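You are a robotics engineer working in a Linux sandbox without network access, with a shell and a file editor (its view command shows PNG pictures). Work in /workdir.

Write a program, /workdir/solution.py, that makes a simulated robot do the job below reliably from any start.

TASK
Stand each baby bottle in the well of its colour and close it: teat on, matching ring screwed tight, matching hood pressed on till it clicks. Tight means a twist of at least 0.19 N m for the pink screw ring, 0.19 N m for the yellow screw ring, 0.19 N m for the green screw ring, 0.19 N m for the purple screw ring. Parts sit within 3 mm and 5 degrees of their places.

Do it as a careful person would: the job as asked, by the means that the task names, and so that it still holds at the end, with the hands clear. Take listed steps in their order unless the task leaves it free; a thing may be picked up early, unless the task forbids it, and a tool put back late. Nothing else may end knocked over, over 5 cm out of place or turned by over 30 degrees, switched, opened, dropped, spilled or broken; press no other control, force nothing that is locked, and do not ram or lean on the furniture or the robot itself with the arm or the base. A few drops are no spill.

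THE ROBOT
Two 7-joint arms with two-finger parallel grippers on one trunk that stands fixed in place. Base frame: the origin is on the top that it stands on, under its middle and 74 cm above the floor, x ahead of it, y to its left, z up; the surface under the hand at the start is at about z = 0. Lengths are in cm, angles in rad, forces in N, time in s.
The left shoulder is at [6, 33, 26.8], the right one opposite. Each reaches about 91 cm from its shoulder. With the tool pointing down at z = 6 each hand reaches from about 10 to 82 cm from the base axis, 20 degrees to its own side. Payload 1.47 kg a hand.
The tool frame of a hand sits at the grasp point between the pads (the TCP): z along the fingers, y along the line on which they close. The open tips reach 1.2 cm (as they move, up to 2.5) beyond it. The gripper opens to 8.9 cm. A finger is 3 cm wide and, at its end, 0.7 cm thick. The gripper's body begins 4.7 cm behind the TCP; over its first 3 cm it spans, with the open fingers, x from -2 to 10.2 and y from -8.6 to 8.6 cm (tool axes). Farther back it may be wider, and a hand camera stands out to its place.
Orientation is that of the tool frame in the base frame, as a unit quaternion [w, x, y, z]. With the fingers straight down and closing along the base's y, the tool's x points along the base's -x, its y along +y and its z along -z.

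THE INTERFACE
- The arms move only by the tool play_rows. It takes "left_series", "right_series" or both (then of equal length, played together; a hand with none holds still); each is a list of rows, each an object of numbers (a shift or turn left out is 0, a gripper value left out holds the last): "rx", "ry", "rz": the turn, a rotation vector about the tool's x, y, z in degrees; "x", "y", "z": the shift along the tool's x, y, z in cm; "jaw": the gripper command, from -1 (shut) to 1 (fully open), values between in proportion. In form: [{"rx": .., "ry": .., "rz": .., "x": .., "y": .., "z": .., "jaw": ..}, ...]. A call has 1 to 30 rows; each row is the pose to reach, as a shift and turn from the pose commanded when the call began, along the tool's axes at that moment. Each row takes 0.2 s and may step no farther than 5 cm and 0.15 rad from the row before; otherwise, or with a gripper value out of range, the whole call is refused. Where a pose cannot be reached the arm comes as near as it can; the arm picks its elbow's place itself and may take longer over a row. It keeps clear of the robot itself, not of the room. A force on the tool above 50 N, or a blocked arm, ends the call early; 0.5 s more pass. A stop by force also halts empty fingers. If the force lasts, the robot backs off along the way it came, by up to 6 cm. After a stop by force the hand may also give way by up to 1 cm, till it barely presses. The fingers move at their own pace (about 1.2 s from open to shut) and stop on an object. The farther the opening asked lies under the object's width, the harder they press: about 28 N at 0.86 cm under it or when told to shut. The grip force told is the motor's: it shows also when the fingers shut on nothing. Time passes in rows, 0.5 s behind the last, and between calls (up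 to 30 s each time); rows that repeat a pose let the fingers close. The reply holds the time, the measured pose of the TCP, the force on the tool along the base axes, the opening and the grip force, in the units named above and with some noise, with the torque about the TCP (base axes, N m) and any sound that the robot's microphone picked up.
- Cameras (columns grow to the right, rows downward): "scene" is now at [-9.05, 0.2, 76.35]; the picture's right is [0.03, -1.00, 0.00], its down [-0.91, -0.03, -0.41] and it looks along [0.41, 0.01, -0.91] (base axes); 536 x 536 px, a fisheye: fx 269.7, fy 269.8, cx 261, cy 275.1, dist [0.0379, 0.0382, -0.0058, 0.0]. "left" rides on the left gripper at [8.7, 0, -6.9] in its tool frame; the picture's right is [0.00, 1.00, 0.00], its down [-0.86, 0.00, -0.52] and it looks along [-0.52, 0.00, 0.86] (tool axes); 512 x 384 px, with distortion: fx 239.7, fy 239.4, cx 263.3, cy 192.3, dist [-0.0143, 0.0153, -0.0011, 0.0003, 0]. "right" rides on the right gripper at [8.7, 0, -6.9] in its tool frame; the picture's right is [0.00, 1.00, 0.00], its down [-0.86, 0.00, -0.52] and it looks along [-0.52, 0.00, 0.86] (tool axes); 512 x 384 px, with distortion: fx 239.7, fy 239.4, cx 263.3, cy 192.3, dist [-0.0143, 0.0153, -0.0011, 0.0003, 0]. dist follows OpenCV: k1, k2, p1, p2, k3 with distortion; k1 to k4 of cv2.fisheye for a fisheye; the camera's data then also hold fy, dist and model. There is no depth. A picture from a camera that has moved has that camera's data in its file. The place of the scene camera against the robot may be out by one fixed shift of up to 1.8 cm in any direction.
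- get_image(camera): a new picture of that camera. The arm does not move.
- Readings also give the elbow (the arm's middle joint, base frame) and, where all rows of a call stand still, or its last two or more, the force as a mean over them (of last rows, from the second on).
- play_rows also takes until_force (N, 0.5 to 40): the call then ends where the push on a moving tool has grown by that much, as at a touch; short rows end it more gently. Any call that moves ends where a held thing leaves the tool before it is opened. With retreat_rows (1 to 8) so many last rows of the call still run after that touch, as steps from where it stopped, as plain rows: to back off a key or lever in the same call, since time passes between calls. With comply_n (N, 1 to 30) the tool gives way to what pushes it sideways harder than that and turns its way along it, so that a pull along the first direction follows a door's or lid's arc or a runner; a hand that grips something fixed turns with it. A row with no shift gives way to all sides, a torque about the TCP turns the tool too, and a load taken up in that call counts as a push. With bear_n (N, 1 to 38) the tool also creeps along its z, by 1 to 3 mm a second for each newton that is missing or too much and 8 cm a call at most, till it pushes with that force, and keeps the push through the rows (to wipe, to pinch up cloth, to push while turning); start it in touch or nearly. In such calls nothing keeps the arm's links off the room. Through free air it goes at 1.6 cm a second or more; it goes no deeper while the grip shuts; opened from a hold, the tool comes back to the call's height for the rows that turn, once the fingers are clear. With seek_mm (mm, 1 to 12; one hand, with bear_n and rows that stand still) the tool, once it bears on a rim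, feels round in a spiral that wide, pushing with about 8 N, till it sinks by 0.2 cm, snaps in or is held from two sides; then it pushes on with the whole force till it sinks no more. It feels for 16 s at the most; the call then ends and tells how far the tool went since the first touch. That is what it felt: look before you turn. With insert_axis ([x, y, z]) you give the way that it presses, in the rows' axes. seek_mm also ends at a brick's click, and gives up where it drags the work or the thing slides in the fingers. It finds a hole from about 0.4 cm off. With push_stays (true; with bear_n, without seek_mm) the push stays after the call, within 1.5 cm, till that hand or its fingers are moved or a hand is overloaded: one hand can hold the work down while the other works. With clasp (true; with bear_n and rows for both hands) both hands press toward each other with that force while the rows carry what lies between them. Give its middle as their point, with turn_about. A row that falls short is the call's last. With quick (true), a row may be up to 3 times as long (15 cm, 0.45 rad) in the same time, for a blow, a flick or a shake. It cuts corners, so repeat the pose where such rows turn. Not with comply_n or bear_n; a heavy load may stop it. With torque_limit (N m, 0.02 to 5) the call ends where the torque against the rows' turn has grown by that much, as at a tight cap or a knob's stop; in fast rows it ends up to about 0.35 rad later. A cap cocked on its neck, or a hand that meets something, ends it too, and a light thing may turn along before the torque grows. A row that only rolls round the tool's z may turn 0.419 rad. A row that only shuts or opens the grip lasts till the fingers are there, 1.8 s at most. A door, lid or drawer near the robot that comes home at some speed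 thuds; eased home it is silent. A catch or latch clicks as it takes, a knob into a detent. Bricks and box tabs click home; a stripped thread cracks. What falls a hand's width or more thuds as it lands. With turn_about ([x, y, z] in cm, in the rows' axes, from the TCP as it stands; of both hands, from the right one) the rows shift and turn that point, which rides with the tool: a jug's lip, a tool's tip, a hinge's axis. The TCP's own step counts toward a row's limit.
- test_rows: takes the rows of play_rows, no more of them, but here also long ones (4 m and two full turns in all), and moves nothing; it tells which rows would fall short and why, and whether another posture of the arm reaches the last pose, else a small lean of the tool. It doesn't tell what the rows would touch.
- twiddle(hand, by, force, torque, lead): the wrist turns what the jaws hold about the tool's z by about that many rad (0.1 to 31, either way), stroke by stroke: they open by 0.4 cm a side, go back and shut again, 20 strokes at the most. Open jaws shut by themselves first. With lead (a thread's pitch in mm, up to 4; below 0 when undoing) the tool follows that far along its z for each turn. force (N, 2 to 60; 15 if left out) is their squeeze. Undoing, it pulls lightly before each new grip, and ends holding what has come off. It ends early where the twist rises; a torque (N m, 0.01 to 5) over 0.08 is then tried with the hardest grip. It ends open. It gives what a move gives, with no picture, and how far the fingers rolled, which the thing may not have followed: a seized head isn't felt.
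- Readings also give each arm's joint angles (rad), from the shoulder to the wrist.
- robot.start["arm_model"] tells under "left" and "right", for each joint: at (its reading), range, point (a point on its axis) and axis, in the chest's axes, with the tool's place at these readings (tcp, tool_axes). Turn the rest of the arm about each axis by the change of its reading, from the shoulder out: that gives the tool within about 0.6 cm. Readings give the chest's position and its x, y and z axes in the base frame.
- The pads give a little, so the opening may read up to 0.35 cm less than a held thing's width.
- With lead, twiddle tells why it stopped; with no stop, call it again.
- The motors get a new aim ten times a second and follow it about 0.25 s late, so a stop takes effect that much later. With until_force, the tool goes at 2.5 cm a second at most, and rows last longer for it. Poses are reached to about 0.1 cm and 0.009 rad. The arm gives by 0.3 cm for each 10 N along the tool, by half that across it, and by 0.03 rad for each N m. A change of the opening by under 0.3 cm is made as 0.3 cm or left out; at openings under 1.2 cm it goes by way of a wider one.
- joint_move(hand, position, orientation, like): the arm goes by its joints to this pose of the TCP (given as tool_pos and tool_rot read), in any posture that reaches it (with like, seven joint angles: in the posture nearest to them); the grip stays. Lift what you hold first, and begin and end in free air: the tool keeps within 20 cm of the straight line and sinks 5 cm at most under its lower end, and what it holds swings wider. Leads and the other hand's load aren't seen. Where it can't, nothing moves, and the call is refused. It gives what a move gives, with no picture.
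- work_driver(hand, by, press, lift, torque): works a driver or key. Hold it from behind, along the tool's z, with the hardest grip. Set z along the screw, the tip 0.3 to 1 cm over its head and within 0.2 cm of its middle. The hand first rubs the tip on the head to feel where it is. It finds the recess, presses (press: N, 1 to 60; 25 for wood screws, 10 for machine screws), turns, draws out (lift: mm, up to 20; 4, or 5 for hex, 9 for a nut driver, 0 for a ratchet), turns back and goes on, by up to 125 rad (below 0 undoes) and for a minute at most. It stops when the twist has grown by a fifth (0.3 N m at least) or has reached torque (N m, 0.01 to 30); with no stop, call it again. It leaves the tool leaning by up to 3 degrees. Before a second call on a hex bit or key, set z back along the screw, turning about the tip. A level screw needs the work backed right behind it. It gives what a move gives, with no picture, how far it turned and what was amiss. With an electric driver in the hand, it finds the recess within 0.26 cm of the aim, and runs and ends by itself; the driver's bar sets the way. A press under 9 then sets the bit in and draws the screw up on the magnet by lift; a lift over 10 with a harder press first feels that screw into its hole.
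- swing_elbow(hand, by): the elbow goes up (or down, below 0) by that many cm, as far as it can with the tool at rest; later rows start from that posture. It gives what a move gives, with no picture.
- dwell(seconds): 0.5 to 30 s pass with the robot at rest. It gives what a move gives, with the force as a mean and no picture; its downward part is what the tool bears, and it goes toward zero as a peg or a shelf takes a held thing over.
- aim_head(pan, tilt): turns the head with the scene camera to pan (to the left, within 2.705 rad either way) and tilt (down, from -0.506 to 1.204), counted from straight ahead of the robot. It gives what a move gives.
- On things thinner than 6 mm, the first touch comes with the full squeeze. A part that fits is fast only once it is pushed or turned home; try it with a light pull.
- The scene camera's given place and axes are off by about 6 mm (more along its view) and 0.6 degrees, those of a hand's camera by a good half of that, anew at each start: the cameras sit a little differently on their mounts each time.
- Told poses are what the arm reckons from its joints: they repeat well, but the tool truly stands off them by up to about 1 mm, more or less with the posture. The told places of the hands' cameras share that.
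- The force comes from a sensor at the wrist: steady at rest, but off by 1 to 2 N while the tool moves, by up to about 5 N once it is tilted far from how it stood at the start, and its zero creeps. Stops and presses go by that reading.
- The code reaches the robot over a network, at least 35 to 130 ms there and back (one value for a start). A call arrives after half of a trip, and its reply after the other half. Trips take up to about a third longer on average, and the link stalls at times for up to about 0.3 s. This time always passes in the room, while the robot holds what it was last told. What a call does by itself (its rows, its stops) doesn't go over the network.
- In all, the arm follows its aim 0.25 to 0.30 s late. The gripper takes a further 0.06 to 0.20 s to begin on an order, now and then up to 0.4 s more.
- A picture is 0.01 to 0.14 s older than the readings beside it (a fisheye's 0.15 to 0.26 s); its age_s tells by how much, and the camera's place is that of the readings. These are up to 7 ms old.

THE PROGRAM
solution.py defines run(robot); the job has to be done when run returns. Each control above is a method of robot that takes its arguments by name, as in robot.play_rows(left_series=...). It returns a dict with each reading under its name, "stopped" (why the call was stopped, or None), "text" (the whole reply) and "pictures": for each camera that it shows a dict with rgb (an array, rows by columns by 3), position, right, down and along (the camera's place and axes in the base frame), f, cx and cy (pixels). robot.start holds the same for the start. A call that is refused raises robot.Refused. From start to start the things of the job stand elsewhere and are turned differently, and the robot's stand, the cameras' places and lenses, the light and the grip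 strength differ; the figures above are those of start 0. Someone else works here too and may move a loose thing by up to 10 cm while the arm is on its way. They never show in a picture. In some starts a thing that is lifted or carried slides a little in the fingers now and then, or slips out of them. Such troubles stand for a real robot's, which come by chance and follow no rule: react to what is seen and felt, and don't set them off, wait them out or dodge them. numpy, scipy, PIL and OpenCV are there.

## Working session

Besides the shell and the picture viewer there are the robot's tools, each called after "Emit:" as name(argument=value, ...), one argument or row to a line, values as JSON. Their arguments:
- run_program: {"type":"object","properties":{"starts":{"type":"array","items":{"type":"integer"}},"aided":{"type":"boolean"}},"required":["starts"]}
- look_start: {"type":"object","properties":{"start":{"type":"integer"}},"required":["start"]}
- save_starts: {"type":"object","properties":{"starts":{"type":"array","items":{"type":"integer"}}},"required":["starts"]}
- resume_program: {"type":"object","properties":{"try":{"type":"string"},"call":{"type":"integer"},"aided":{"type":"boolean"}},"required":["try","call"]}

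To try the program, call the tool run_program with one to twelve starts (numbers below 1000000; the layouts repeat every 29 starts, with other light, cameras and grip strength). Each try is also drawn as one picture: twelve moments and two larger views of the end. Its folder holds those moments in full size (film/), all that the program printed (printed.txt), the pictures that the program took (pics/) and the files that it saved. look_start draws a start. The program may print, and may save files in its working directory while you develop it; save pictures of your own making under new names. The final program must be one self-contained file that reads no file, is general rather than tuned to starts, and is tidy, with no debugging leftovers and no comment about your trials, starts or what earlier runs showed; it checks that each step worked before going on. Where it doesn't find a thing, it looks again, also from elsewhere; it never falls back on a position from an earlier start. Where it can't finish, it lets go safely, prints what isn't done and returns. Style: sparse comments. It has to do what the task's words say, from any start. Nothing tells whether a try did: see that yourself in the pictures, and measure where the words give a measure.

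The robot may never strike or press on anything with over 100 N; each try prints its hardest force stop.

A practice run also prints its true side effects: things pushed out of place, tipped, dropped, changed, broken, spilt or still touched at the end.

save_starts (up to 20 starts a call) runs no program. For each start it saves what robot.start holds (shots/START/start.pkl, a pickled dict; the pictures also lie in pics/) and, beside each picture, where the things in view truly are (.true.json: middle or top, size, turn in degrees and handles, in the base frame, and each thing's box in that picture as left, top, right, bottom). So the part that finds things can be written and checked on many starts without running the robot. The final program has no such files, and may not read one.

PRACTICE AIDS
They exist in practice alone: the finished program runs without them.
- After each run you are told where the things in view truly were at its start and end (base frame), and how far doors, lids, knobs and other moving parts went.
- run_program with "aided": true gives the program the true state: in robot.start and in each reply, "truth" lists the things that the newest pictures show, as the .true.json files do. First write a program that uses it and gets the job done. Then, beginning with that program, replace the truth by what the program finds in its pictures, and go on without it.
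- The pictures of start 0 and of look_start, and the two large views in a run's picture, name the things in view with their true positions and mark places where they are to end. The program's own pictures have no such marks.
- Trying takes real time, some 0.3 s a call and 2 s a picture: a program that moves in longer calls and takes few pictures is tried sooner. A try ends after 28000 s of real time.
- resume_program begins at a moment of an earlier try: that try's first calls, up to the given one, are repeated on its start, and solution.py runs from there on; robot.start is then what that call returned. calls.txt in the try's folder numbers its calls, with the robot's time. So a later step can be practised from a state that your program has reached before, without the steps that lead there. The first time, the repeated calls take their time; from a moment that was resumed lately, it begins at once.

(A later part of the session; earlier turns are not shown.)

```bash
cd /workdir; ls; wc -l src/*; cat mk.sh; cat src/1_base.py src/2_vision.py
```

```text
cam.py
e1.py
e2.py
e3.py
e4.py
e5.py
e6.py
layouts.pkl
lg.py
lib0.py
mk.sh
mont.py
pics
runs
shots
solution.py
src
start0
summ.py
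t1.py
t2.py
t3.py
t4.py
t5.py
t6.py
t7.py
t8.py
t9.py
v
   88 src/1_base.py
  273 src/2_vision.py
  144 src/3_space.py
  103 src/4_arm.py
  121 src/5_plan.py
  135 src/6_job.py
  225 src/7_work.py
   37 src/dev.py
 1126 total
#!/bin/bash
cd /workdir; cat src/[1-9]_*.py $1 src/dev.py > solution.py; python3 -c "import solution"
"""Stands four baby bottles in their wells and closes each with teat, screw ring and hood.

Lengths are in cm, forces in N and torques in N m. A part's place is the middle of its foot.
"""
from dataclasses import dataclass, field
from functools import reduce
from itertools import islice

import cv2
import numpy as np
from scipy.optimize import least_squares
from scipy.spatial.transform import Rotation, Slerp

UP = np.array([0.0, 0.0, 1.0])
COLOURS = ("pink", "yellow", "green", "purple")
HUES = {"pink": (303, 364), "yellow": (38, 72), "green": (82, 165), "purple": (238, 297), "amber": (20, 62),
        "table": (195, 232)}
TABLE_TINT = np.array([0.71, 1.0, 1.44])

# Outlines as (radius, height above the foot).
PROFILES = {
    "bottle": np.array([(2.4, 0.0), (2.68, 0.4), (2.68, 9.6), (2.1, 11.6)]),
    "teat": np.array([(1.5, 0.0), (2.1, 0.5), (2.1, 0.8), (0.5, 3.95), (0.2, 4.3)]),
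    "ring": np.array([(2.8, 0.0), (2.8, 1.33), (2.47, 1.85)]),
    "hood": np.array([(2.8, 0.0), (2.8, 0.8), (2.55, 3.6), (2.25, 4.15), (1.6, 4.5)]),
}
BAND_RADIUS, BAND = 2.72, (7.45, 9.15)
RIM = (2.9, 3.65)
RACK_TOP, WELL_FLOOR, WELL_PITCH = 4.0, 0.8, 8.7
CARD = (19.3, 42.0, 26.5)

# How far the fingertips reach past the TCP, by opening.
REACH = ([3.0, 4.2, 5.5, 7.0, 8.9], [2.5, 2.39, 2.18, 1.86, 1.24])
FULL_OPEN = 8.9


def unit(v):
    return v / (np.linalg.norm(v, axis=-1, keepdims=True) + 1e-12)


def dot(a, b):
    return np.sum(a * b, axis=-1, keepdims=True)


def ramp(x, low, high):
    return np.clip((x - low) / (high - low), 0, 1)


def wrap(angle):
    return (angle + np.pi) % (2 * np.pi) - np.pi


def turn(vector):
    return Rotation.from_rotvec(vector).as_matrix()


def turn_of(matrix):
    return Rotation.from_matrix(matrix).as_rotvec()


def level(angle):
    return np.array([np.cos(angle), np.sin(angle), 0.0])


def pointing_down(yaw, lean=0.0):
    """Tool axes with the camera towards yaw; a positive lean swings the fingers away from the camera's side."""
    x = level(yaw)
    return np.c_[x, np.cross(-UP, x), -UP] @ turn([0, -lean, 0])


def reach(width):
    return float(np.interp(width, *REACH))


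def box(x, y, z, step=1.5):
    """Points on the faces of a box."""
    axes = [np.linspace(a, b, int(np.ceil(abs(b - a) / step)) + 1) for a, b in (x, y, z)]
    points = np.stack(np.meshgrid(*axes), -1).reshape(-1, 3)
    return points[((points == points.min(0)) | (points == points.max(0))).any(1)]


def finger_shapes(width):
    """For each finger, points on its blade and knuckle in the tool frame."""
    half, tip = width / 2, reach(width)
    finger = np.r_[box((-1.5, 1.5), (half, half + 0.8), (tip, tip - 1.3)),
                   box((-1.6, 1.6), (half, half + 1.4), (tip - 2.5, tip - 4.5), 2.0),
                   box((-1.6, 1.6), (half, half + 4.2), (tip - 5.5, -8.5), 2.2)]
    return finger, finger * [1, -1, 1]


# ---------------------------------------------------------------- pictures

class View:
    """A hand camera's picture as colour maps, with NaN where the hand hides the scene."""

    def __init__(self, picture, tool, width, gains, mount):
        self.picture, self.tool, self.width = picture, tool, width
        u, _, v = np.linalg.svd(np.array([picture["right"], picture["down"], picture["along"]], float))
        self.told_axes = u @ v
        self.set_mount(mount)
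        hue, sat, val = cv2.split(cv2.cvtColor(
            cv2.GaussianBlur(picture["rgb"].astype(np.float32) * np.float32(gains), (0, 0), 0.6), cv2.COLOR_RGB2HSV))
        hue = np.where(hue < 12, hue + 360, hue)
        vivid = ramp(sat, 0.13, 0.3) * ramp(sat * val, 5, 12)
        self.colours = {name: vivid * ramp(hue, low - 5, low + 5) * ramp(hue, high + 5, high - 5)
                        for name, (low, high) in HUES.items()}
        self.colours["pale"] = ramp(sat, 0.38, 0.22) * ramp(val, 35, 60)
        self.mask_hand()

    def set_mount(self, mount):
        """mount: the camera's shift, turn and zoom against what it is told to be."""
        self.eye = np.array(self.picture["position"], float) + mount[:3] @ self.told_axes
        self.axes = turn(mount[3:6]) @ self.told_axes
        self.focal = np.array([self.picture["f"], self.picture["fy"]]) * (1 + mount[6])

    def mask_hand(self):
        hidden = np.zeros(self.picture["rgb"].shape[:2], np.uint8)
        hidden[int(0.9 * len(hidden)):] = 1
        position, axes = self.tool
        for finger in finger_shapes(self.width):
            pixels = self.project(position + finger @ axes.T)
            cv2.fillConvexPoly(hidden, cv2.convexHull(np.int32(np.clip(pixels, -2000, 2000))), 1)
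        self.maps = {name: np.float32(np.where(hidden, np.nan, values)) for name, values in self.colours.items()}

    def project(self, points):
        local = (points - self.eye) @ self.axes.T
        x, y = np.moveaxis(local[..., :2] / np.maximum(local[..., 2:], 0.5), -1, 0)
        k1, k2, p1, p2, k3 = self.picture["dist"]
        r2 = np.minimum(x * x + y * y, 4)
        gain = 1 + r2 * (k1 + r2 * (k2 + r2 * k3))
        bent = np.stack([x * gain + 2 * p1 * x * y + p2 * (r2 + 2 * x * x),
                         y * gain + 2 * p2 * x * y + p1 * (r2 + 2 * y * y)], -1)
        return bent * self.focal + [self.picture["cx"], self.picture["cy"]]

    def sample(self, colour, points):
        pixels = np.float32(np.nan_to_num(self.project(points), nan=-9.0)).reshape(-1, 2)
        rows = np.resize(pixels, (len(pixels) // 1024 + 1, 1024, 2))
        values = cv2.remap(self.maps[colour], rows, None, cv2.INTER_LINEAR, borderValue=np.nan)
        return values.ravel()[:len(pixels)].reshape(points.shape[:-1])


def tone(colour):
    """The colour map that shows a part; teats and yellow parts share one."""
    return "amber" if colour in (None, "yellow") else colour


def white_gains(pictures):
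    """Gains that give the table top its own tint."""
    pixels = np.concatenate([p["rgb"][:240:4, ::4].reshape(-1, 3) for p in pictures]).astype(np.float32)
    hue, sat, _ = cv2.cvtColor(pixels[None], cv2.COLOR_RGB2HSV)[0].T
    table = pixels[(hue > 195) & (hue < 240) & (sat > 0.25)]
    if len(table) < 500:
        return np.ones(3)
    return np.clip(TABLE_TINT / np.median(table / table[:, 1:2], axis=0), 0.8, 1.25)


# ---------------------------------------------------------------- outlines
# Each outline is a set of edge points with outward normals square to the line of sight, for many poses at once.

def silhouette(profile, foot, axis, eye, count):
    radius, height = profile.T
    sight = unit(foot + axis * height.mean() - eye)
    side = unit(np.cross(sight, axis + [1e-4, 2e-4, 0]))
    angles = np.linspace(0, 2 * np.pi, count, endpoint=False)[:, None]
    normals = ways = np.cos(angles) * side + np.sin(angles) * np.cross(sight, side)
    for _ in range(3):
        along = dot(normals, axis)
        radial = normals - along * axis
        corner = np.argmax(np.linalg.norm(radial, axis=-1, keepdims=True) * radius + along * height, axis=-1)
        points = foot + axis * height[corner, None] + unit(radial) * radius[corner, None]
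        normals = unit(ways - sight * dot(ways, points - eye) / dot(sight, points - eye))
    return points, normals


def near_side(radius, foot, axis, eye, shares):
    """Directions round a cylinder; shares of -1 and 1 are the ends of the side that the eye sees."""
    towards = eye - foot - axis * dot(eye - foot, axis)
    distance = np.linalg.norm(towards, axis=-1, keepdims=True)
    angles = np.arccos(radius / np.where(distance > 1.3 * radius, distance, np.nan)) * np.array(shares)[:, None]
    return np.cos(angles) * unit(towards) + np.sin(angles) * np.cross(axis, unit(towards))


def circle_edge(radius, height, radial, outward, foot, axis, eye):
    """Points of a circle, their normals, and how far a step along `outward` is foreshortened."""
    points = foot + axis * height + radial * radius
    normals = unit(np.cross(np.cross(axis, radial), points - eye))
    scale = dot(normals, outward)
    return points, normals * np.sign(scale), np.abs(scale)


def outlines(kind, colour, foot, axis, eye, count):
    """A list of (colour map, points, normals, depth of the coloured area behind each point)."""
    foot, axis = foot[:, None], np.broadcast_to(axis, foot.shape)[:, None]
    if kind == "well":
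        angles = np.linspace(0, 2 * np.pi, count, endpoint=False)
        radial = np.c_[np.cos(angles), np.sin(angles), 0 * angles]
        edges = [circle_edge(r, 0, radial, sign * radial, foot, axis, eye) for r, sign in zip(RIM, (-1, 1))]
        points, normals, scale = (np.concatenate(e, 1) for e in zip(*edges))
        return [(colour, points, normals, scale * (RIM[1] - RIM[0]))]
    points, normals = silhouette(PROFILES[kind], foot, axis, eye, count)
    if kind != "bottle":
        return [(tone(colour), points, normals, 0 * points[..., :1] + 1.0)]
    radial = near_side(BAND_RADIUS, foot, axis, eye, np.linspace(-0.8, 0.8, count // 2))
    edges = [circle_edge(BAND_RADIUS, h, radial, sign * axis, foot, axis, eye) for h, sign in zip(BAND, (-1, 1))]
    ends = near_side(BAND_RADIUS, foot, axis, eye, np.repeat([-1, 1], count // 8))
    heights = np.tile(np.linspace(BAND[0] + 0.4, BAND[1] - 0.4, count // 8), 2)[:, None]
    edges.append((foot + axis * heights + ends * BAND_RADIUS, ends, 0 * ends[..., :1] + 0.3))
    band = [np.concatenate(e, 1) for e in zip(*edges)]
    return [(tone(colour), band[0], band[1], band[2] * (BAND[1] - BAND[0])),
            ("pale", points, normals, 0 * points[..., :1] + 1.0)]


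def match(view, kind, colour, feet, axes=UP, slack=0.45):
    """For each pose, how well its outline shows (0 to 1) and which share of it is in view."""
    scores, shares = [], []
    for name, points, normals, depth in outlines(kind, colour, feet, axes, view.eye, 16):
        inside = view.sample(name, points - normals * np.minimum(slack, depth / 2))
        edge = inside * (1 - view.sample(name, points + normals * slack))
        seen = np.isfinite(edge).sum(1)
        scores.append(np.nansum(edge, 1) / np.maximum(seen, 1))
        shares.append(seen / edge.shape[1])
    if kind == "well":
        return scores[0], shares[0]
    sight = feet + axes * PROFILES[kind][-1, 1] - view.eye
    slant = np.linalg.norm(np.cross(unit(sight), axes), axis=1)
    if kind == "bottle":
        band, body = scores
        clear = ramp(slant * view.focal[0] * (BAND[1] - BAND[0]) / np.linalg.norm(sight, axis=1), 3, 6)
        return clear * band * (0.6 + 0.6 * body) + (1 - clear) * (0.65 * body + 0.35 * band), shares[1]
    middle = np.nan_to_num(view.sample(name, feet + axes * (1.0 if kind == "ring" else 2.0)), nan=0.5)
    wrong = middle * ramp(slant, 0.85, 0.7) if kind == "ring" else 1 - middle
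    return scores[0] * (1 - 0.4 * wrong), shares[0]


def evidence(views, kind, colour, feet, axes=UP, slack=0.45):
    """Support over several views; a view in which the thing is hidden counts only a little against it."""
    total = np.zeros(len(feet))
    for view in views:
        score, share = match(view, kind, colour, feet, axes, slack)
        total += np.maximum(score - 0.45, -0.12) * ramp(share, 0.35, 0.8)
    return total


def grid(centre, half, step):
    """Points on a level rectangle."""
    x, y = (np.arange(-h, h + step / 2, step) for h in np.broadcast_to(half, 2))
    return centre + np.stack(np.meshgrid(x, y, [0.0]), -1).reshape(-1, 3)


def search(views, kind, colour, feet, axes=UP, count=1):
    """The best few well separated poses, as (evidence, foot, axis)."""
    axes = np.broadcast_to(axes, feet.shape)
    name = colour if kind == "well" else tone(colour)
    height, spread, least = {"well": (0, 3.3, 2.5), "bottle": (np.mean(BAND), 2.6, 0.25)}.get(kind, (1.0, 1.8, 2))
    probes = (feet + axes * height)[:, None] + spread * np.array([level(a) for a in range(6)])
    likely = np.max([np.nansum(view.sample(name, probes), 1) for view in views], 0) > least
    feet, axes = feet[likely], axes[likely]
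    total = np.concatenate([evidence(views, kind, colour, feet[i:i + 4000], axes[i:i + 4000])
                            for i in range(0, len(feet), 4000)] + [[]])
    found = []
    while len(found) < count and len(total) and total.max() > 0:
        best = total.argmax()
        found.append((total[best], feet[best], axes[best]))
        total[np.linalg.norm(feet - feet[best], axis=1) < 3.5] = 0
    return found


def edge_offsets(view, name, points, normals, depth, span):
    """How far along each normal the colour really ends, and how clear that edge is."""
    steps = np.linspace(-1, 1, 17) * span
    gap = np.minimum(0.2, depth[:, None] / 2)
    line = points[:, None] + normals[:, None] * steps[:, None]
    drop = view.sample(name, line - normals[:, None] * gap) - view.sample(name, line + normals[:, None] * gap)
    drop = np.nan_to_num(drop)
    best = np.argmax(drop - 0.15 * np.abs(steps) / span, 1)
    clarity = drop[np.arange(len(drop)), best]
    near = np.abs(steps - steps[best, None]) <= 2 * gap[..., 0]
    weights = np.maximum(drop - 0.5 * clarity[:, None], 0) * near + 1e-9
    return (weights * steps).sum(1) / weights.sum(1), ramp(clarity, 0.25, 0.7)


def fit(views, kind, colour, foot, axis, shifts, pivots=()):
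    """Fits the outline to the pictures, free to shift along `shifts` and to turn about `pivots`.

    Returns the foot, the axis and the share of the outline in view that lies on an edge.
    """
    shifts, pivots = np.reshape(shifts, (-1, 3)), np.reshape(pivots, (-1, 3))
    height = np.mean(BAND) if kind == "bottle" else 1.0
    for span in (0.7, 0.5, 0.35, 0.25, 0.25):
        middle, rows = foot + axis * height, []
        for view in views:
            name, points, normals, depth = outlines(kind, colour, foot[None], axis, view.eye, 64)[0]
            seen = np.isfinite(view.sample(name, points[0] + span * normals[0]))
            points, normals, depth = points[0, seen], normals[0, seen], depth[0, seen]
            offsets, weights = edge_offsets(view, name, points, normals, depth, span)
            rows.append(np.c_[normals @ shifts.T, np.cross(points - middle, normals) @ pivots.T,
                              np.ones(len(points)), offsets, weights])
        rows = np.concatenate(rows)
        slopes, offsets, weights = rows[:, :-2], rows[:, -2], rows[:, -1]
        damping = np.diag([0.05] * len(shifts) + [0.5] * len(pivots) + [8.0])
        step = np.zeros(slopes.shape[1])
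        for tolerance in (span, span / 2, span / 4):
            trust = weights / (1 + ((offsets - slopes @ step) / tolerance) ** 2) ** 2
            step = np.linalg.solve(slopes.T * trust @ slopes + damping, slopes.T * trust @ offsets)
        axis = turn(step[len(shifts):-1] @ pivots) @ axis
        foot = middle + step[:len(shifts)] @ shifts - axis * height
    on_edge = (weights > 0.3) & (np.abs(offsets - slopes @ step) < 0.12)
    return foot, axis, on_edge.sum() / max(len(rows), 24)


def calibrate(views, wells):
    """The camera's mount and the wells' places that explain several views of the rack."""
    middle = np.mean(list(wells.values()), 0)
    along = np.linalg.svd(np.array(list(wells.values())) - middle)[2][0]
    order = sorted(wells, key=lambda colour: wells[colour] @ along)

    def layout(pose):
        return {colour: np.r_[pose[:2], RACK_TOP] + level(pose[2]) * WELL_PITCH * (i - 1.5)
                for i, colour in enumerate(order)}

    def misfit(values):
        places = layout(values[7:])
        for view in views:
            view.set_mount(values[:7])
        errors = [(view.project(places[colour]) - pixel) * weight for view, colour, pixel, weight in sightings]
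        return np.concatenate(errors + [values[:7] / [0.5, 0.5, 0.5, 0.01, 0.01, 0.01, 0.005]])

    values = np.r_[np.zeros(7), middle[:2], np.arctan2(along[1], along[0])]
    for half in (2.0, 0.5):
        sightings = []
        for view in views:
            view.set_mount(values[:7])
            view.mask_hand()
            for colour, place in layout(values[7:]).items():
                for _, start, _ in search([view], "well", colour, grid(place, half, 0.25)):
                    found, _, quality = fit([view], "well", colour, start, UP, np.eye(3)[:2])
                    if quality > 0.5 and match(view, "well", colour, found[None])[1][0] > 0.7:
                        sightings.append((view, colour, view.project(found), 2.5 * quality))
        if len(sightings) < 6:
            return None
        values = least_squares(misfit, values, loss="soft_l1", f_scale=2.0, x_scale="jac").x
    error = np.median(np.abs(misfit(values)[:-7]))
    debug("calibration", len(sightings), "sightings, error", error, values)
    return (values[:7], layout(values[7:])) if error < 2.0 else None


def find_card(views):
    """The folded leaflet that stands behind the parts: its middle and the way it faces, or None."""
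    sides = np.linspace(0.04, 0.5, 6)[:, None] * [CARD[0] / 2, 0, CARD[2]]
    front = np.linspace(-0.47, 0.47, 14)[:, None] * [0, CARD[1], 0]
    points = np.r_[front, sides + [0, CARD[1] / 2, 0], sides - [0, CARD[1] / 2, 0]] - [CARD[0] / 2, 0, 0]
    inward = np.repeat([unit(np.array([CARD[0] / 2, 0, CARD[2]])) * 2, [0, -1, 0], [0, 1, 0]], [14, 6, 6], 0)
    outward = np.repeat([[-1.2, 0, 0], [0, 1, 0], [0, -1, 0]], [14, 6, 6], 0)
    feet, best = grid(np.array([58.0, 0, 0]), (14, 55), 1.0)[:, None], (0.8, None)
    for yaw in np.radians(np.arange(-30, 31, 3)):
        inner, outer = (feet + (points + step) @ turn(UP * yaw).T for step in (inward, outward))
        total = sum(np.nansum(view.sample("pale", inner) * view.sample("table", outer), 1) for view in views) / 26
        if total.max() > best[0]:
            best = (total.max(), (feet[total.argmax(), 0], yaw))
    debug("card", best)
    return best[1]
```

```bash
cd /workdir; cat src/3_space.py src/4_arm.py src/5_plan.py
```

```text
# ---------------------------------------------------------------- what is in the way

@dataclass(eq=False)
class Part:
    kind: str
    colour: str | None
    foot: np.ndarray
    axis: np.ndarray = field(default_factory=UP.copy)
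    home: str | None = None

    def __str__(self):
        return f"{self.colour} {self.kind}" if self.colour else self.kind

    @property
    def radius(self):
        return PROFILES[self.kind][:, 0].max()

    @property
    def height(self):
        return PROFILES[self.kind][:, 1].max()

    def distance(self, points):
        offset = points - self.foot
        along = offset @ self.axis
        across = np.sqrt(np.abs(np.einsum("...i,...i", offset, offset) - along ** 2))
        corners = PROFILES[self.kind]
        widest = corners[:, 0].argmax()
        radius = np.interp(along, corners[widest:, 1], corners[widest:, 0])
        return outside(across - radius, np.abs(along - self.height / 2) - self.height / 2)

    def shell(self):
        """Points round the part."""
        side = unit(np.cross(self.axis, [0.3, 0.5, 0.2]))
        ring = np.array([turn(self.axis * a) @ side for a in np.arange(12) * np.pi / 6])
        return np.concatenate([self.foot + self.axis * h + ring * r for r, h in PROFILES[self.kind]])


def outside(*gaps):
    """Distance to a solid, from the distances to its pairs of faces."""
    return np.sqrt(sum(np.maximum(gap, 0) ** 2 for gap in gaps)) + np.minimum(reduce(np.maximum, gaps), 0)


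def post_distance(points, centre, radius, top):
    return outside(np.hypot(points[..., 0] - centre[0], points[..., 1] - centre[1]) - radius, points[..., 2] - top)


def hand_shape(width):
    """Points on the hand and wrist in the tool frame."""
    circle = np.array([level(a) for a in np.arange(12) * np.pi / 6])
    return np.concatenate([*finger_shapes(width),
                           box((-2.4, 3.0), (-5, 5), (-4.3, -8), 2.5), box((-3.8, 3.8), (-5, 5), (-10, -15), 2.5),
                           box((-6.0, -3.0), (-2.6, 2.6), (-7.8, -11.6)), box((7.4, 11.3), (-1.6, 1.6), (-6, -9.8)),
                           box((4.0, 7.0), (-1.6, 1.6), (-9, -13), 2.0),
                           circle * 4.5 - UP * 18, circle * 4.5 - UP * 22])


@dataclass
class Room:
    """The things on the table, as far as they have been seen."""
    parts: list = field(default_factory=list)
    wells: dict = field(default_factory=dict)
    card: tuple | None = None

    def distance(self, points, ignore=()):
        far = max([68.0] + [part.foot[0] + 7 for part in self.parts])
        gaps = [far - points[..., 0]]
        low, high = points.reshape(-1, 3).min(0) - 6, points.reshape(-1, 3).max(0) + 6
        for part in self.parts:
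            ends = np.array([part.foot, part.foot + part.axis * part.height])
            if part not in ignore and (ends.max(0) > low).all() and (ends.min(0) < high).all():
                gaps.append(part.distance(points))
        if self.wells:
            gaps.append(self.rack_distance(points))
        if self.card:
            foot, yaw = self.card
            deep, wide = np.abs((points - foot) @ level(yaw)), np.abs((points - foot) @ level(yaw + np.pi / 2))
            slope = unit(np.array([CARD[2], CARD[0] / 2]))
            gaps.append(outside(wide - CARD[1] / 2, (deep - CARD[0] / 2) * slope[0] + points[..., 2] * slope[1],
                                points[..., 2] - CARD[2]) - 0.7)
        return reduce(np.minimum, gaps)

    def rack_distance(self, points):
        wells = np.array(list(self.wells.values()))
        middle = wells.mean(0)
        along = np.linalg.svd(wells - middle)[2][0]
        offset = points - middle
        lengthwise, across = np.abs(offset @ along), np.abs(offset @ np.cross(UP, along))
        return np.minimum(outside(lengthwise - 2 * WELL_PITCH - 0.1, across - WELL_PITCH / 2, points[..., 2] - RACK_TOP),
                          outside(lengthwise - 2 * WELL_PITCH - 2.2, across - 1.5, points[..., 2] - 2.0))


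class Chain:
    """An arm's kinematics, for many postures at once."""

    # Joints 2 to 6 to start from. The first fold keeps joint 3; the others keep joint 5 and reach close to the base.
    FOLDS = np.array([(-0.3, 0, 2.3, 0, 1.2), (-0.3, -0.8, 2.8, 2.6, -0.4), (-0.3, 0.8, 2.8, -2.6, -0.4)])

    def __init__(self, model, chest):
        self.at, self.limits = np.array(model["at"]), np.array(model["range"])
        self.points, self.axes = np.array(model["point"]) + chest, unit(np.array(model["axis"]))
        self.tcp = np.array(model["tcp"]) + chest
        self.tool = Rotation.from_matrix(np.array(model["tool_axes"]).T).as_matrix()
        self.base = self.points[0] * [1, 1, 0]

    def forward(self, joints):
        spins = turn((self.axes * (joints - self.at)[..., None]).reshape(-1, 3)).reshape(-1, 7, 3, 3)
        frame, shift, points, axes = np.eye(3)[None].repeat(len(joints), 0), 0, [], []
        for point, axis, spin in zip(self.points, self.axes, spins.swapaxes(0, 1)):
            points.append(frame @ point + shift)
            axes.append(frame @ axis)
            frame = frame @ spin
            shift = points[-1] - frame @ point
        return frame @ self.tcp + shift, frame @ self.tool, np.stack(points, 1), np.stack(axes, 1)

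    def heading(self, places):
        return np.arctan2(places[..., 1] - self.base[1], places[..., 0] - self.base[0])

    def solve(self, places, frames, folds, joints=None):
        """Joints for each pose and fold, and whether they reach it."""
        free = np.arange(7) != np.where(folds == 0, 2, 4)[:, None]
        if joints is None:
            joints = np.zeros((len(places), 7))
            joints[:, 0] = self.heading(places) * self.axes[0, 2] - self.FOLDS[folds, 1]
            joints[:, 1:6] = self.FOLDS[folds]
            _, tool, _, axes = self.forward(joints)
            joints[:, 6] = np.arctan2(dot(np.cross(tool[..., 0], frames[..., 0]), axes[:, 6]),
                                      dot(tool[..., 0], frames[..., 0]))[:, 0]
        low, high = self.limits.T + [[0.08], [-0.08]]
        for _ in range(16):
            tcp, tool, points, axes = self.forward(joints)
            error = np.c_[(places - tcp) / 30, np.cross(tool, frames, axis=1).sum(2) / 2]
            slopes = np.concatenate([np.cross(axes, tcp[:, None] - points) / 30, axes], 2) * free[..., None]
            step = (slopes @ np.linalg.solve(slopes.swapaxes(1, 2) @ slopes + 3e-4 * np.eye(6), error[..., None]))[..., 0]
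            joints = joints + step / np.maximum(1, np.abs(step).max(1, keepdims=True) / 0.3)
            joints = np.c_[np.clip(joints[:, :6], low[:6], high[:6]), wrap(joints[:, 6])]
        return joints, (np.linalg.norm(error, axis=1) < 0.005) & (np.abs(joints[:, 6]) < high[6] - 0.1)

    def links(self, joints):
        """Points along the middle of the upper arm, the forearm and the wrist."""
        points = self.forward(joints)[2]
        shares = np.linspace(0, 1, 6)[:, None]
        return [points[:, a, None] + shares * (points[:, b] - points[:, a])[:, None] for a, b in ((1, 3), (3, 5), (5, 6))]


# ---------------------------------------------------------------- one arm

class Setback(Exception):
    """A step did not go as it should."""


class Arm:
    def __init__(self, robot, side):
        self.robot, self.side = robot, side
        self.chain = Chain(robot.start["arm_model"][side], np.array(robot.start["chest position"]))
        self.outward = np.sign(self.chain.base[1])
        self.mount, self.gains = np.zeros(7), white_gains([robot.start["pictures"][side]])
        self.wells, self.parked = {}, None
        self.read(robot.start)

    def read(self, reply):
        def value(name):
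            return np.array(reply[f"{self.side}_{name}"], float)

        self.place, self.frame = value("tool_pos"), Rotation.from_quat(np.roll(value("tool_rot"), -1)).as_matrix()
        self.joints, self.force, self.torque = value("joint angles"), value("ft_force"), value("torque")
        self.width, self.squeeze = float(value("grip_width")), float(value("grip_force"))
        self.stopped, self.text = reply.get("stopped"), reply.get("text", "")
        return reply

    def look(self):
        picture = self.robot.get_image(camera=self.side)["pictures"][self.side]
        return View(picture, (self.place, self.frame), self.width, self.gains, self.mount)

    def rows(self, poses, width=None):
        jaw = {} if width is None else {"jaw": float(np.clip(2 * width / FULL_OPEN - 1, -1, 1))}
        return [dict(zip(("x", "y", "z", "rx", "ry", "rz"),
                         map(float, np.r_[(place - self.place) @ self.frame, np.degrees(turn_of(self.frame.T @ frame))])),
                     **jaw) for place, frame in poses]

    def play(self, rows, **options):
        self.read(self.robot.play_rows(**{f"{self.side}_series": rows}, **options))

    def line(self, place, frame, step):
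        spin = turn_of(self.frame.T @ frame)
        count = int(max(np.linalg.norm(place - self.place) / step, np.linalg.norm(spin) / 0.13)) + 1
        return [(self.place + (place - self.place) * s, self.frame @ turn(spin * s))
                for s in np.arange(1, count + 1) / count]

    def follow(self, poses, width=None, **options):
        """Plays the poses; False if the hand was stopped on the way."""
        while poses:
            count = 1
            while count < min(len(poses), 30) and np.linalg.norm(turn_of(self.frame.T @ poses[count][1])) < 2.9:
                count += 1
            self.play(self.rows(poses[:count], width), **options)
            if self.stopped:
                return False
            poses = poses[count:]
        return True

    def can_follow(self, poses):
        rows = self.rows(poses[::-1][::len(poses) // 30 + 1][::-1])
        reply = self.robot.test_rows(**{f"{self.side}_series": rows})
        debug("test", reply["text"][:300])
        return not reply.get(f"{self.side} hand would fall short")

    def move(self, place, frame=None, width=None, step=3.0, **options):
        """A straight move that has to get there."""
        frame = self.frame if frame is None else frame
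        if not self.follow(self.line(place, frame, step), width, **options):
            raise Setback(f"the {self.side} hand was stopped: {self.stopped}")
        if np.linalg.norm(place - self.place) > 2.5:
            raise Setback(f"the {self.side} hand fell short")

    def settle(self, place, frame):
        """Moves, then takes out what error is left."""
        for _ in range(3):
            if np.linalg.norm(place - self.place) < 0.06 and np.linalg.norm(turn_of(self.frame.T @ frame)) < 0.008:
                return
            self.move(place, frame)
        if np.linalg.norm(place - self.place) > 0.3:
            raise Setback(f"the {self.side} hand fell short")

    def rise(self, height, width=None):
        if self.place[2] < height - 0.3:
            self.move(np.r_[self.place[:2], height], width=width)

    def lower(self, depth, force, step=0.5):
        """Goes straight down; True if it touched something."""
        return not self.follow(self.line(self.place - UP * depth, self.frame, step), until_force=force)

    def set_jaws(self, width):
        self.play(self.rows([(self.place, self.frame)] * 2, width))

    def swing(self, place, frame, joints):
        orientation = np.roll(Rotation.from_matrix(frame).as_quat(), 1)
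        self.read(self.robot.joint_move(hand=self.side, position=place.tolist(), orientation=orientation.tolist(),
                                        like=joints.tolist()))
        if self.stopped:
            raise Setback(f"the {self.side} arm was stopped: {self.stopped}")

    def roll(self, angle, step, **options):
        count = int(np.ceil(abs(angle) / step))
        angles = list(np.arange(1, count + 1) * angle / count)
        self.play([{"rz": float(np.degrees(a))} for a in angles + angles[-1:] * min(2, 30 - count)], **options)


# ---------------------------------------------------------------- choosing how to hold the hand

@dataclass(frozen=True)
class Grip:
    tips: float       # height of the fingertips above the foot
    opening: float
    closing: float
    held: tuple       # the opening read while the part is held
    rests_at: float   # height of the foot when it is set down in its place
    passes_at: float  # height that the foot keeps on the way there
    leans: tuple


GRIPS = {
    "bottle": Grip(7.0, 7.2, 0.0, (4.7, 5.7), WELL_FLOOR, 6.0, (0, 8, -8, 16, -16, 22, 28, 35)),
    "teat": Grip(0.9, 5.8, 2.4, (2.45, 4.4), 11.9, 14.0, (0, 8, -8, 16, -16, 22, -24, 27, -32, -40)),
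    "ring": Grip(0.3, 7.0, 0.0, (5.1, 5.9), 11.8, 17.5, (0, 8, -8, 16, -16, 22, -24, 27, -32, -40)),
    "hood": Grip(1.9, 7.0, 0.0, (4.9, 5.9), 13.0, 17.5, (0, 8, -8, 16, -16, 22, -24, 27, -32, -40)),
}
HOVER = 21.0


def hold_point(kind, lean):
    """Where an upright part's foot lies in the tool frame, so that the pads' low corner keeps its height."""
    grip = GRIPS[kind]
    crossing = np.array([1.3 * lean, 0, reach(np.mean(grip.held))])
    height = grip.tips + (1.5 - abs(crossing[0])) * abs(np.sin(lean))
    return crossing - height * UP @ pointing_down(0, lean)


@dataclass
class Stance:
    arm: Arm
    place: np.ndarray
    frame: np.ndarray
    lean: float
    fold: int
    cost: float
    above: np.ndarray
    joints: np.ndarray


def robot_distance(points, arms):
    """Distance to the robot's fixed parts: the arms' bases and the camera's pole."""
    gaps = [post_distance(points, np.zeros(2), 5.5, 7.0), post_distance(points, np.zeros(2), 4.0, 80.0)]
    gaps += [post_distance(points, arm.chain.base, 6.4, 33.0) for arm in arms]
    return reduce(np.minimum, gaps)


def nearness(gap, tight, roomy):
    """A cost that is nothing at a roomy gap, 6 at a tight one and barred below it."""
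    return np.where(gap < tight, np.inf, 6 * ramp(gap, roomy, tight) ** 2)


def stances(arm, arms, room, places, frames, leans, width, hover, between=()):
    """Which poses the arm can come down to from the hover height, cheapest first.

    The parts `between` the fingers only have to keep clear of the rest of the hand.
    """
    shape = hand_shape(width)
    hands = places[:, None] + shape @ frames.swapaxes(1, 2)
    cost = nearness(room.distance(hands, between).min(1), 0.2, 2.0) + nearness(hands[..., 2].min(1), 0.1, 0.2)
    cost += nearness(robot_distance(hands, arms).min(1), -0.3, 2.0) + np.abs(leans) / 0.2
    for part in between:
        cost += nearness(part.distance(hands[:, shape[:, 2] < -4]).min(1), 0.2, 0.8)
    index = np.argsort(cost)[:min(np.isfinite(cost).sum(), 150)]
    if not len(index):
        return []
    index, folds = (a.ravel() for a in np.meshgrid(index, range(len(Chain.FOLDS))))
    places, frames = places[index], frames[index]
    above = np.c_[places[:, :2], np.maximum(places[:, 2] + 3, hover)]
    joints, reached = arm.chain.solve(places, frames, folds)
    joints_above, reached_above = arm.chain.solve(above, frames, folds, joints)
    cost = cost[index] + 4.0 * (folds > 0) + ramp(np.abs(joints[:, 6]), 1.8, 3.0) + ramp(joints[:, 3], 2.9, 3.1)
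    cost += ((np.linalg.norm(places - arm.chain.base, axis=1) - 40) / 30) ** 2
    cost[~(reached & reached_above) | (np.abs(joints_above - joints).max(1) > 2)] = np.inf
    other = next(other for other in arms if other is not arm)
    for posture, tcp in ((joints, places), (joints_above, above)):
        upper, fore, wrist = arm.chain.links(posture)
        limbs = np.concatenate([upper[:, 3:], fore, wrist], 1)
        cost += nearness(np.minimum(robot_distance(limbs, arms), room.distance(limbs)).min(1) - 4.5, -1.0, 2.0) / 2
        cost += ramp(post_distance(limbs, other.chain.base, 0, 45).min(1), 24, 12) / 2
        gap = np.linalg.norm(((upper - tcp[:, None]) @ frames)[:, :, None] - shape[::7], axis=-1).min((1, 2))
        cost += nearness(gap - 6.0, -0.5, 2.0) / 2
    return [Stance(arm, places[i], frames[i], leans[index[i]], folds[i], cost[i], above[i], joints_above[i])
            for i in np.argsort(cost) if np.isfinite(cost[i])]


def stances_round(arm, arms, room, foot, holds, width, hover, between=()):
    """Stances at any yaw round a foot; holds maps each lean to where the foot lies in the tool frame."""
    yaws, leans = (a.ravel() for a in np.meshgrid(np.radians(np.arange(0, 360, 10)), list(holds)))
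    frames = np.array([pointing_down(yaw, lean) for yaw, lean in zip(yaws, leans)])
    places = foot - np.array([frame @ holds[lean] for frame, lean in zip(frames, leans)])
    return stances(arm, arms, room, places, frames, leans, width, hover, between)


def varied(choices, count):
    """The first few stances that differ clearly from each other."""
    kept = []
    for stance in choices:
        if all(stance.arm is not k.arm or stance.fold != k.fold or np.linalg.norm(stance.frame - k.frame) > 0.13 * len(kept) ** 0.5
               for k in kept):
            kept.append(stance)
            if len(kept) == count:
                break
    return kept


def descent(stance):
    return [(place, stance.frame) for place in np.linspace(stance.above, stance.place, 6)[1:]]


def dense(poses, step):
    """The way through the poses in rows of at most this step."""
    places, frames = np.array([p for p, _ in poses]), Rotation.from_matrix([f for _, f in poses])
    lengths = np.maximum(np.linalg.norm(np.diff(places, axis=0), axis=1) / step, (frames[:-1].inv() * frames[1:]).magnitude() / 0.12)
    marks = np.r_[0, np.cumsum(lengths + 1e-6)]
    at = np.linspace(0, marks[-1], int(marks[-1]) + 2)[1:]
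    return list(zip(np.array([np.interp(at, marks, c) for c in places.T]).T, Slerp(marks, frames)(at).as_matrix()))
```

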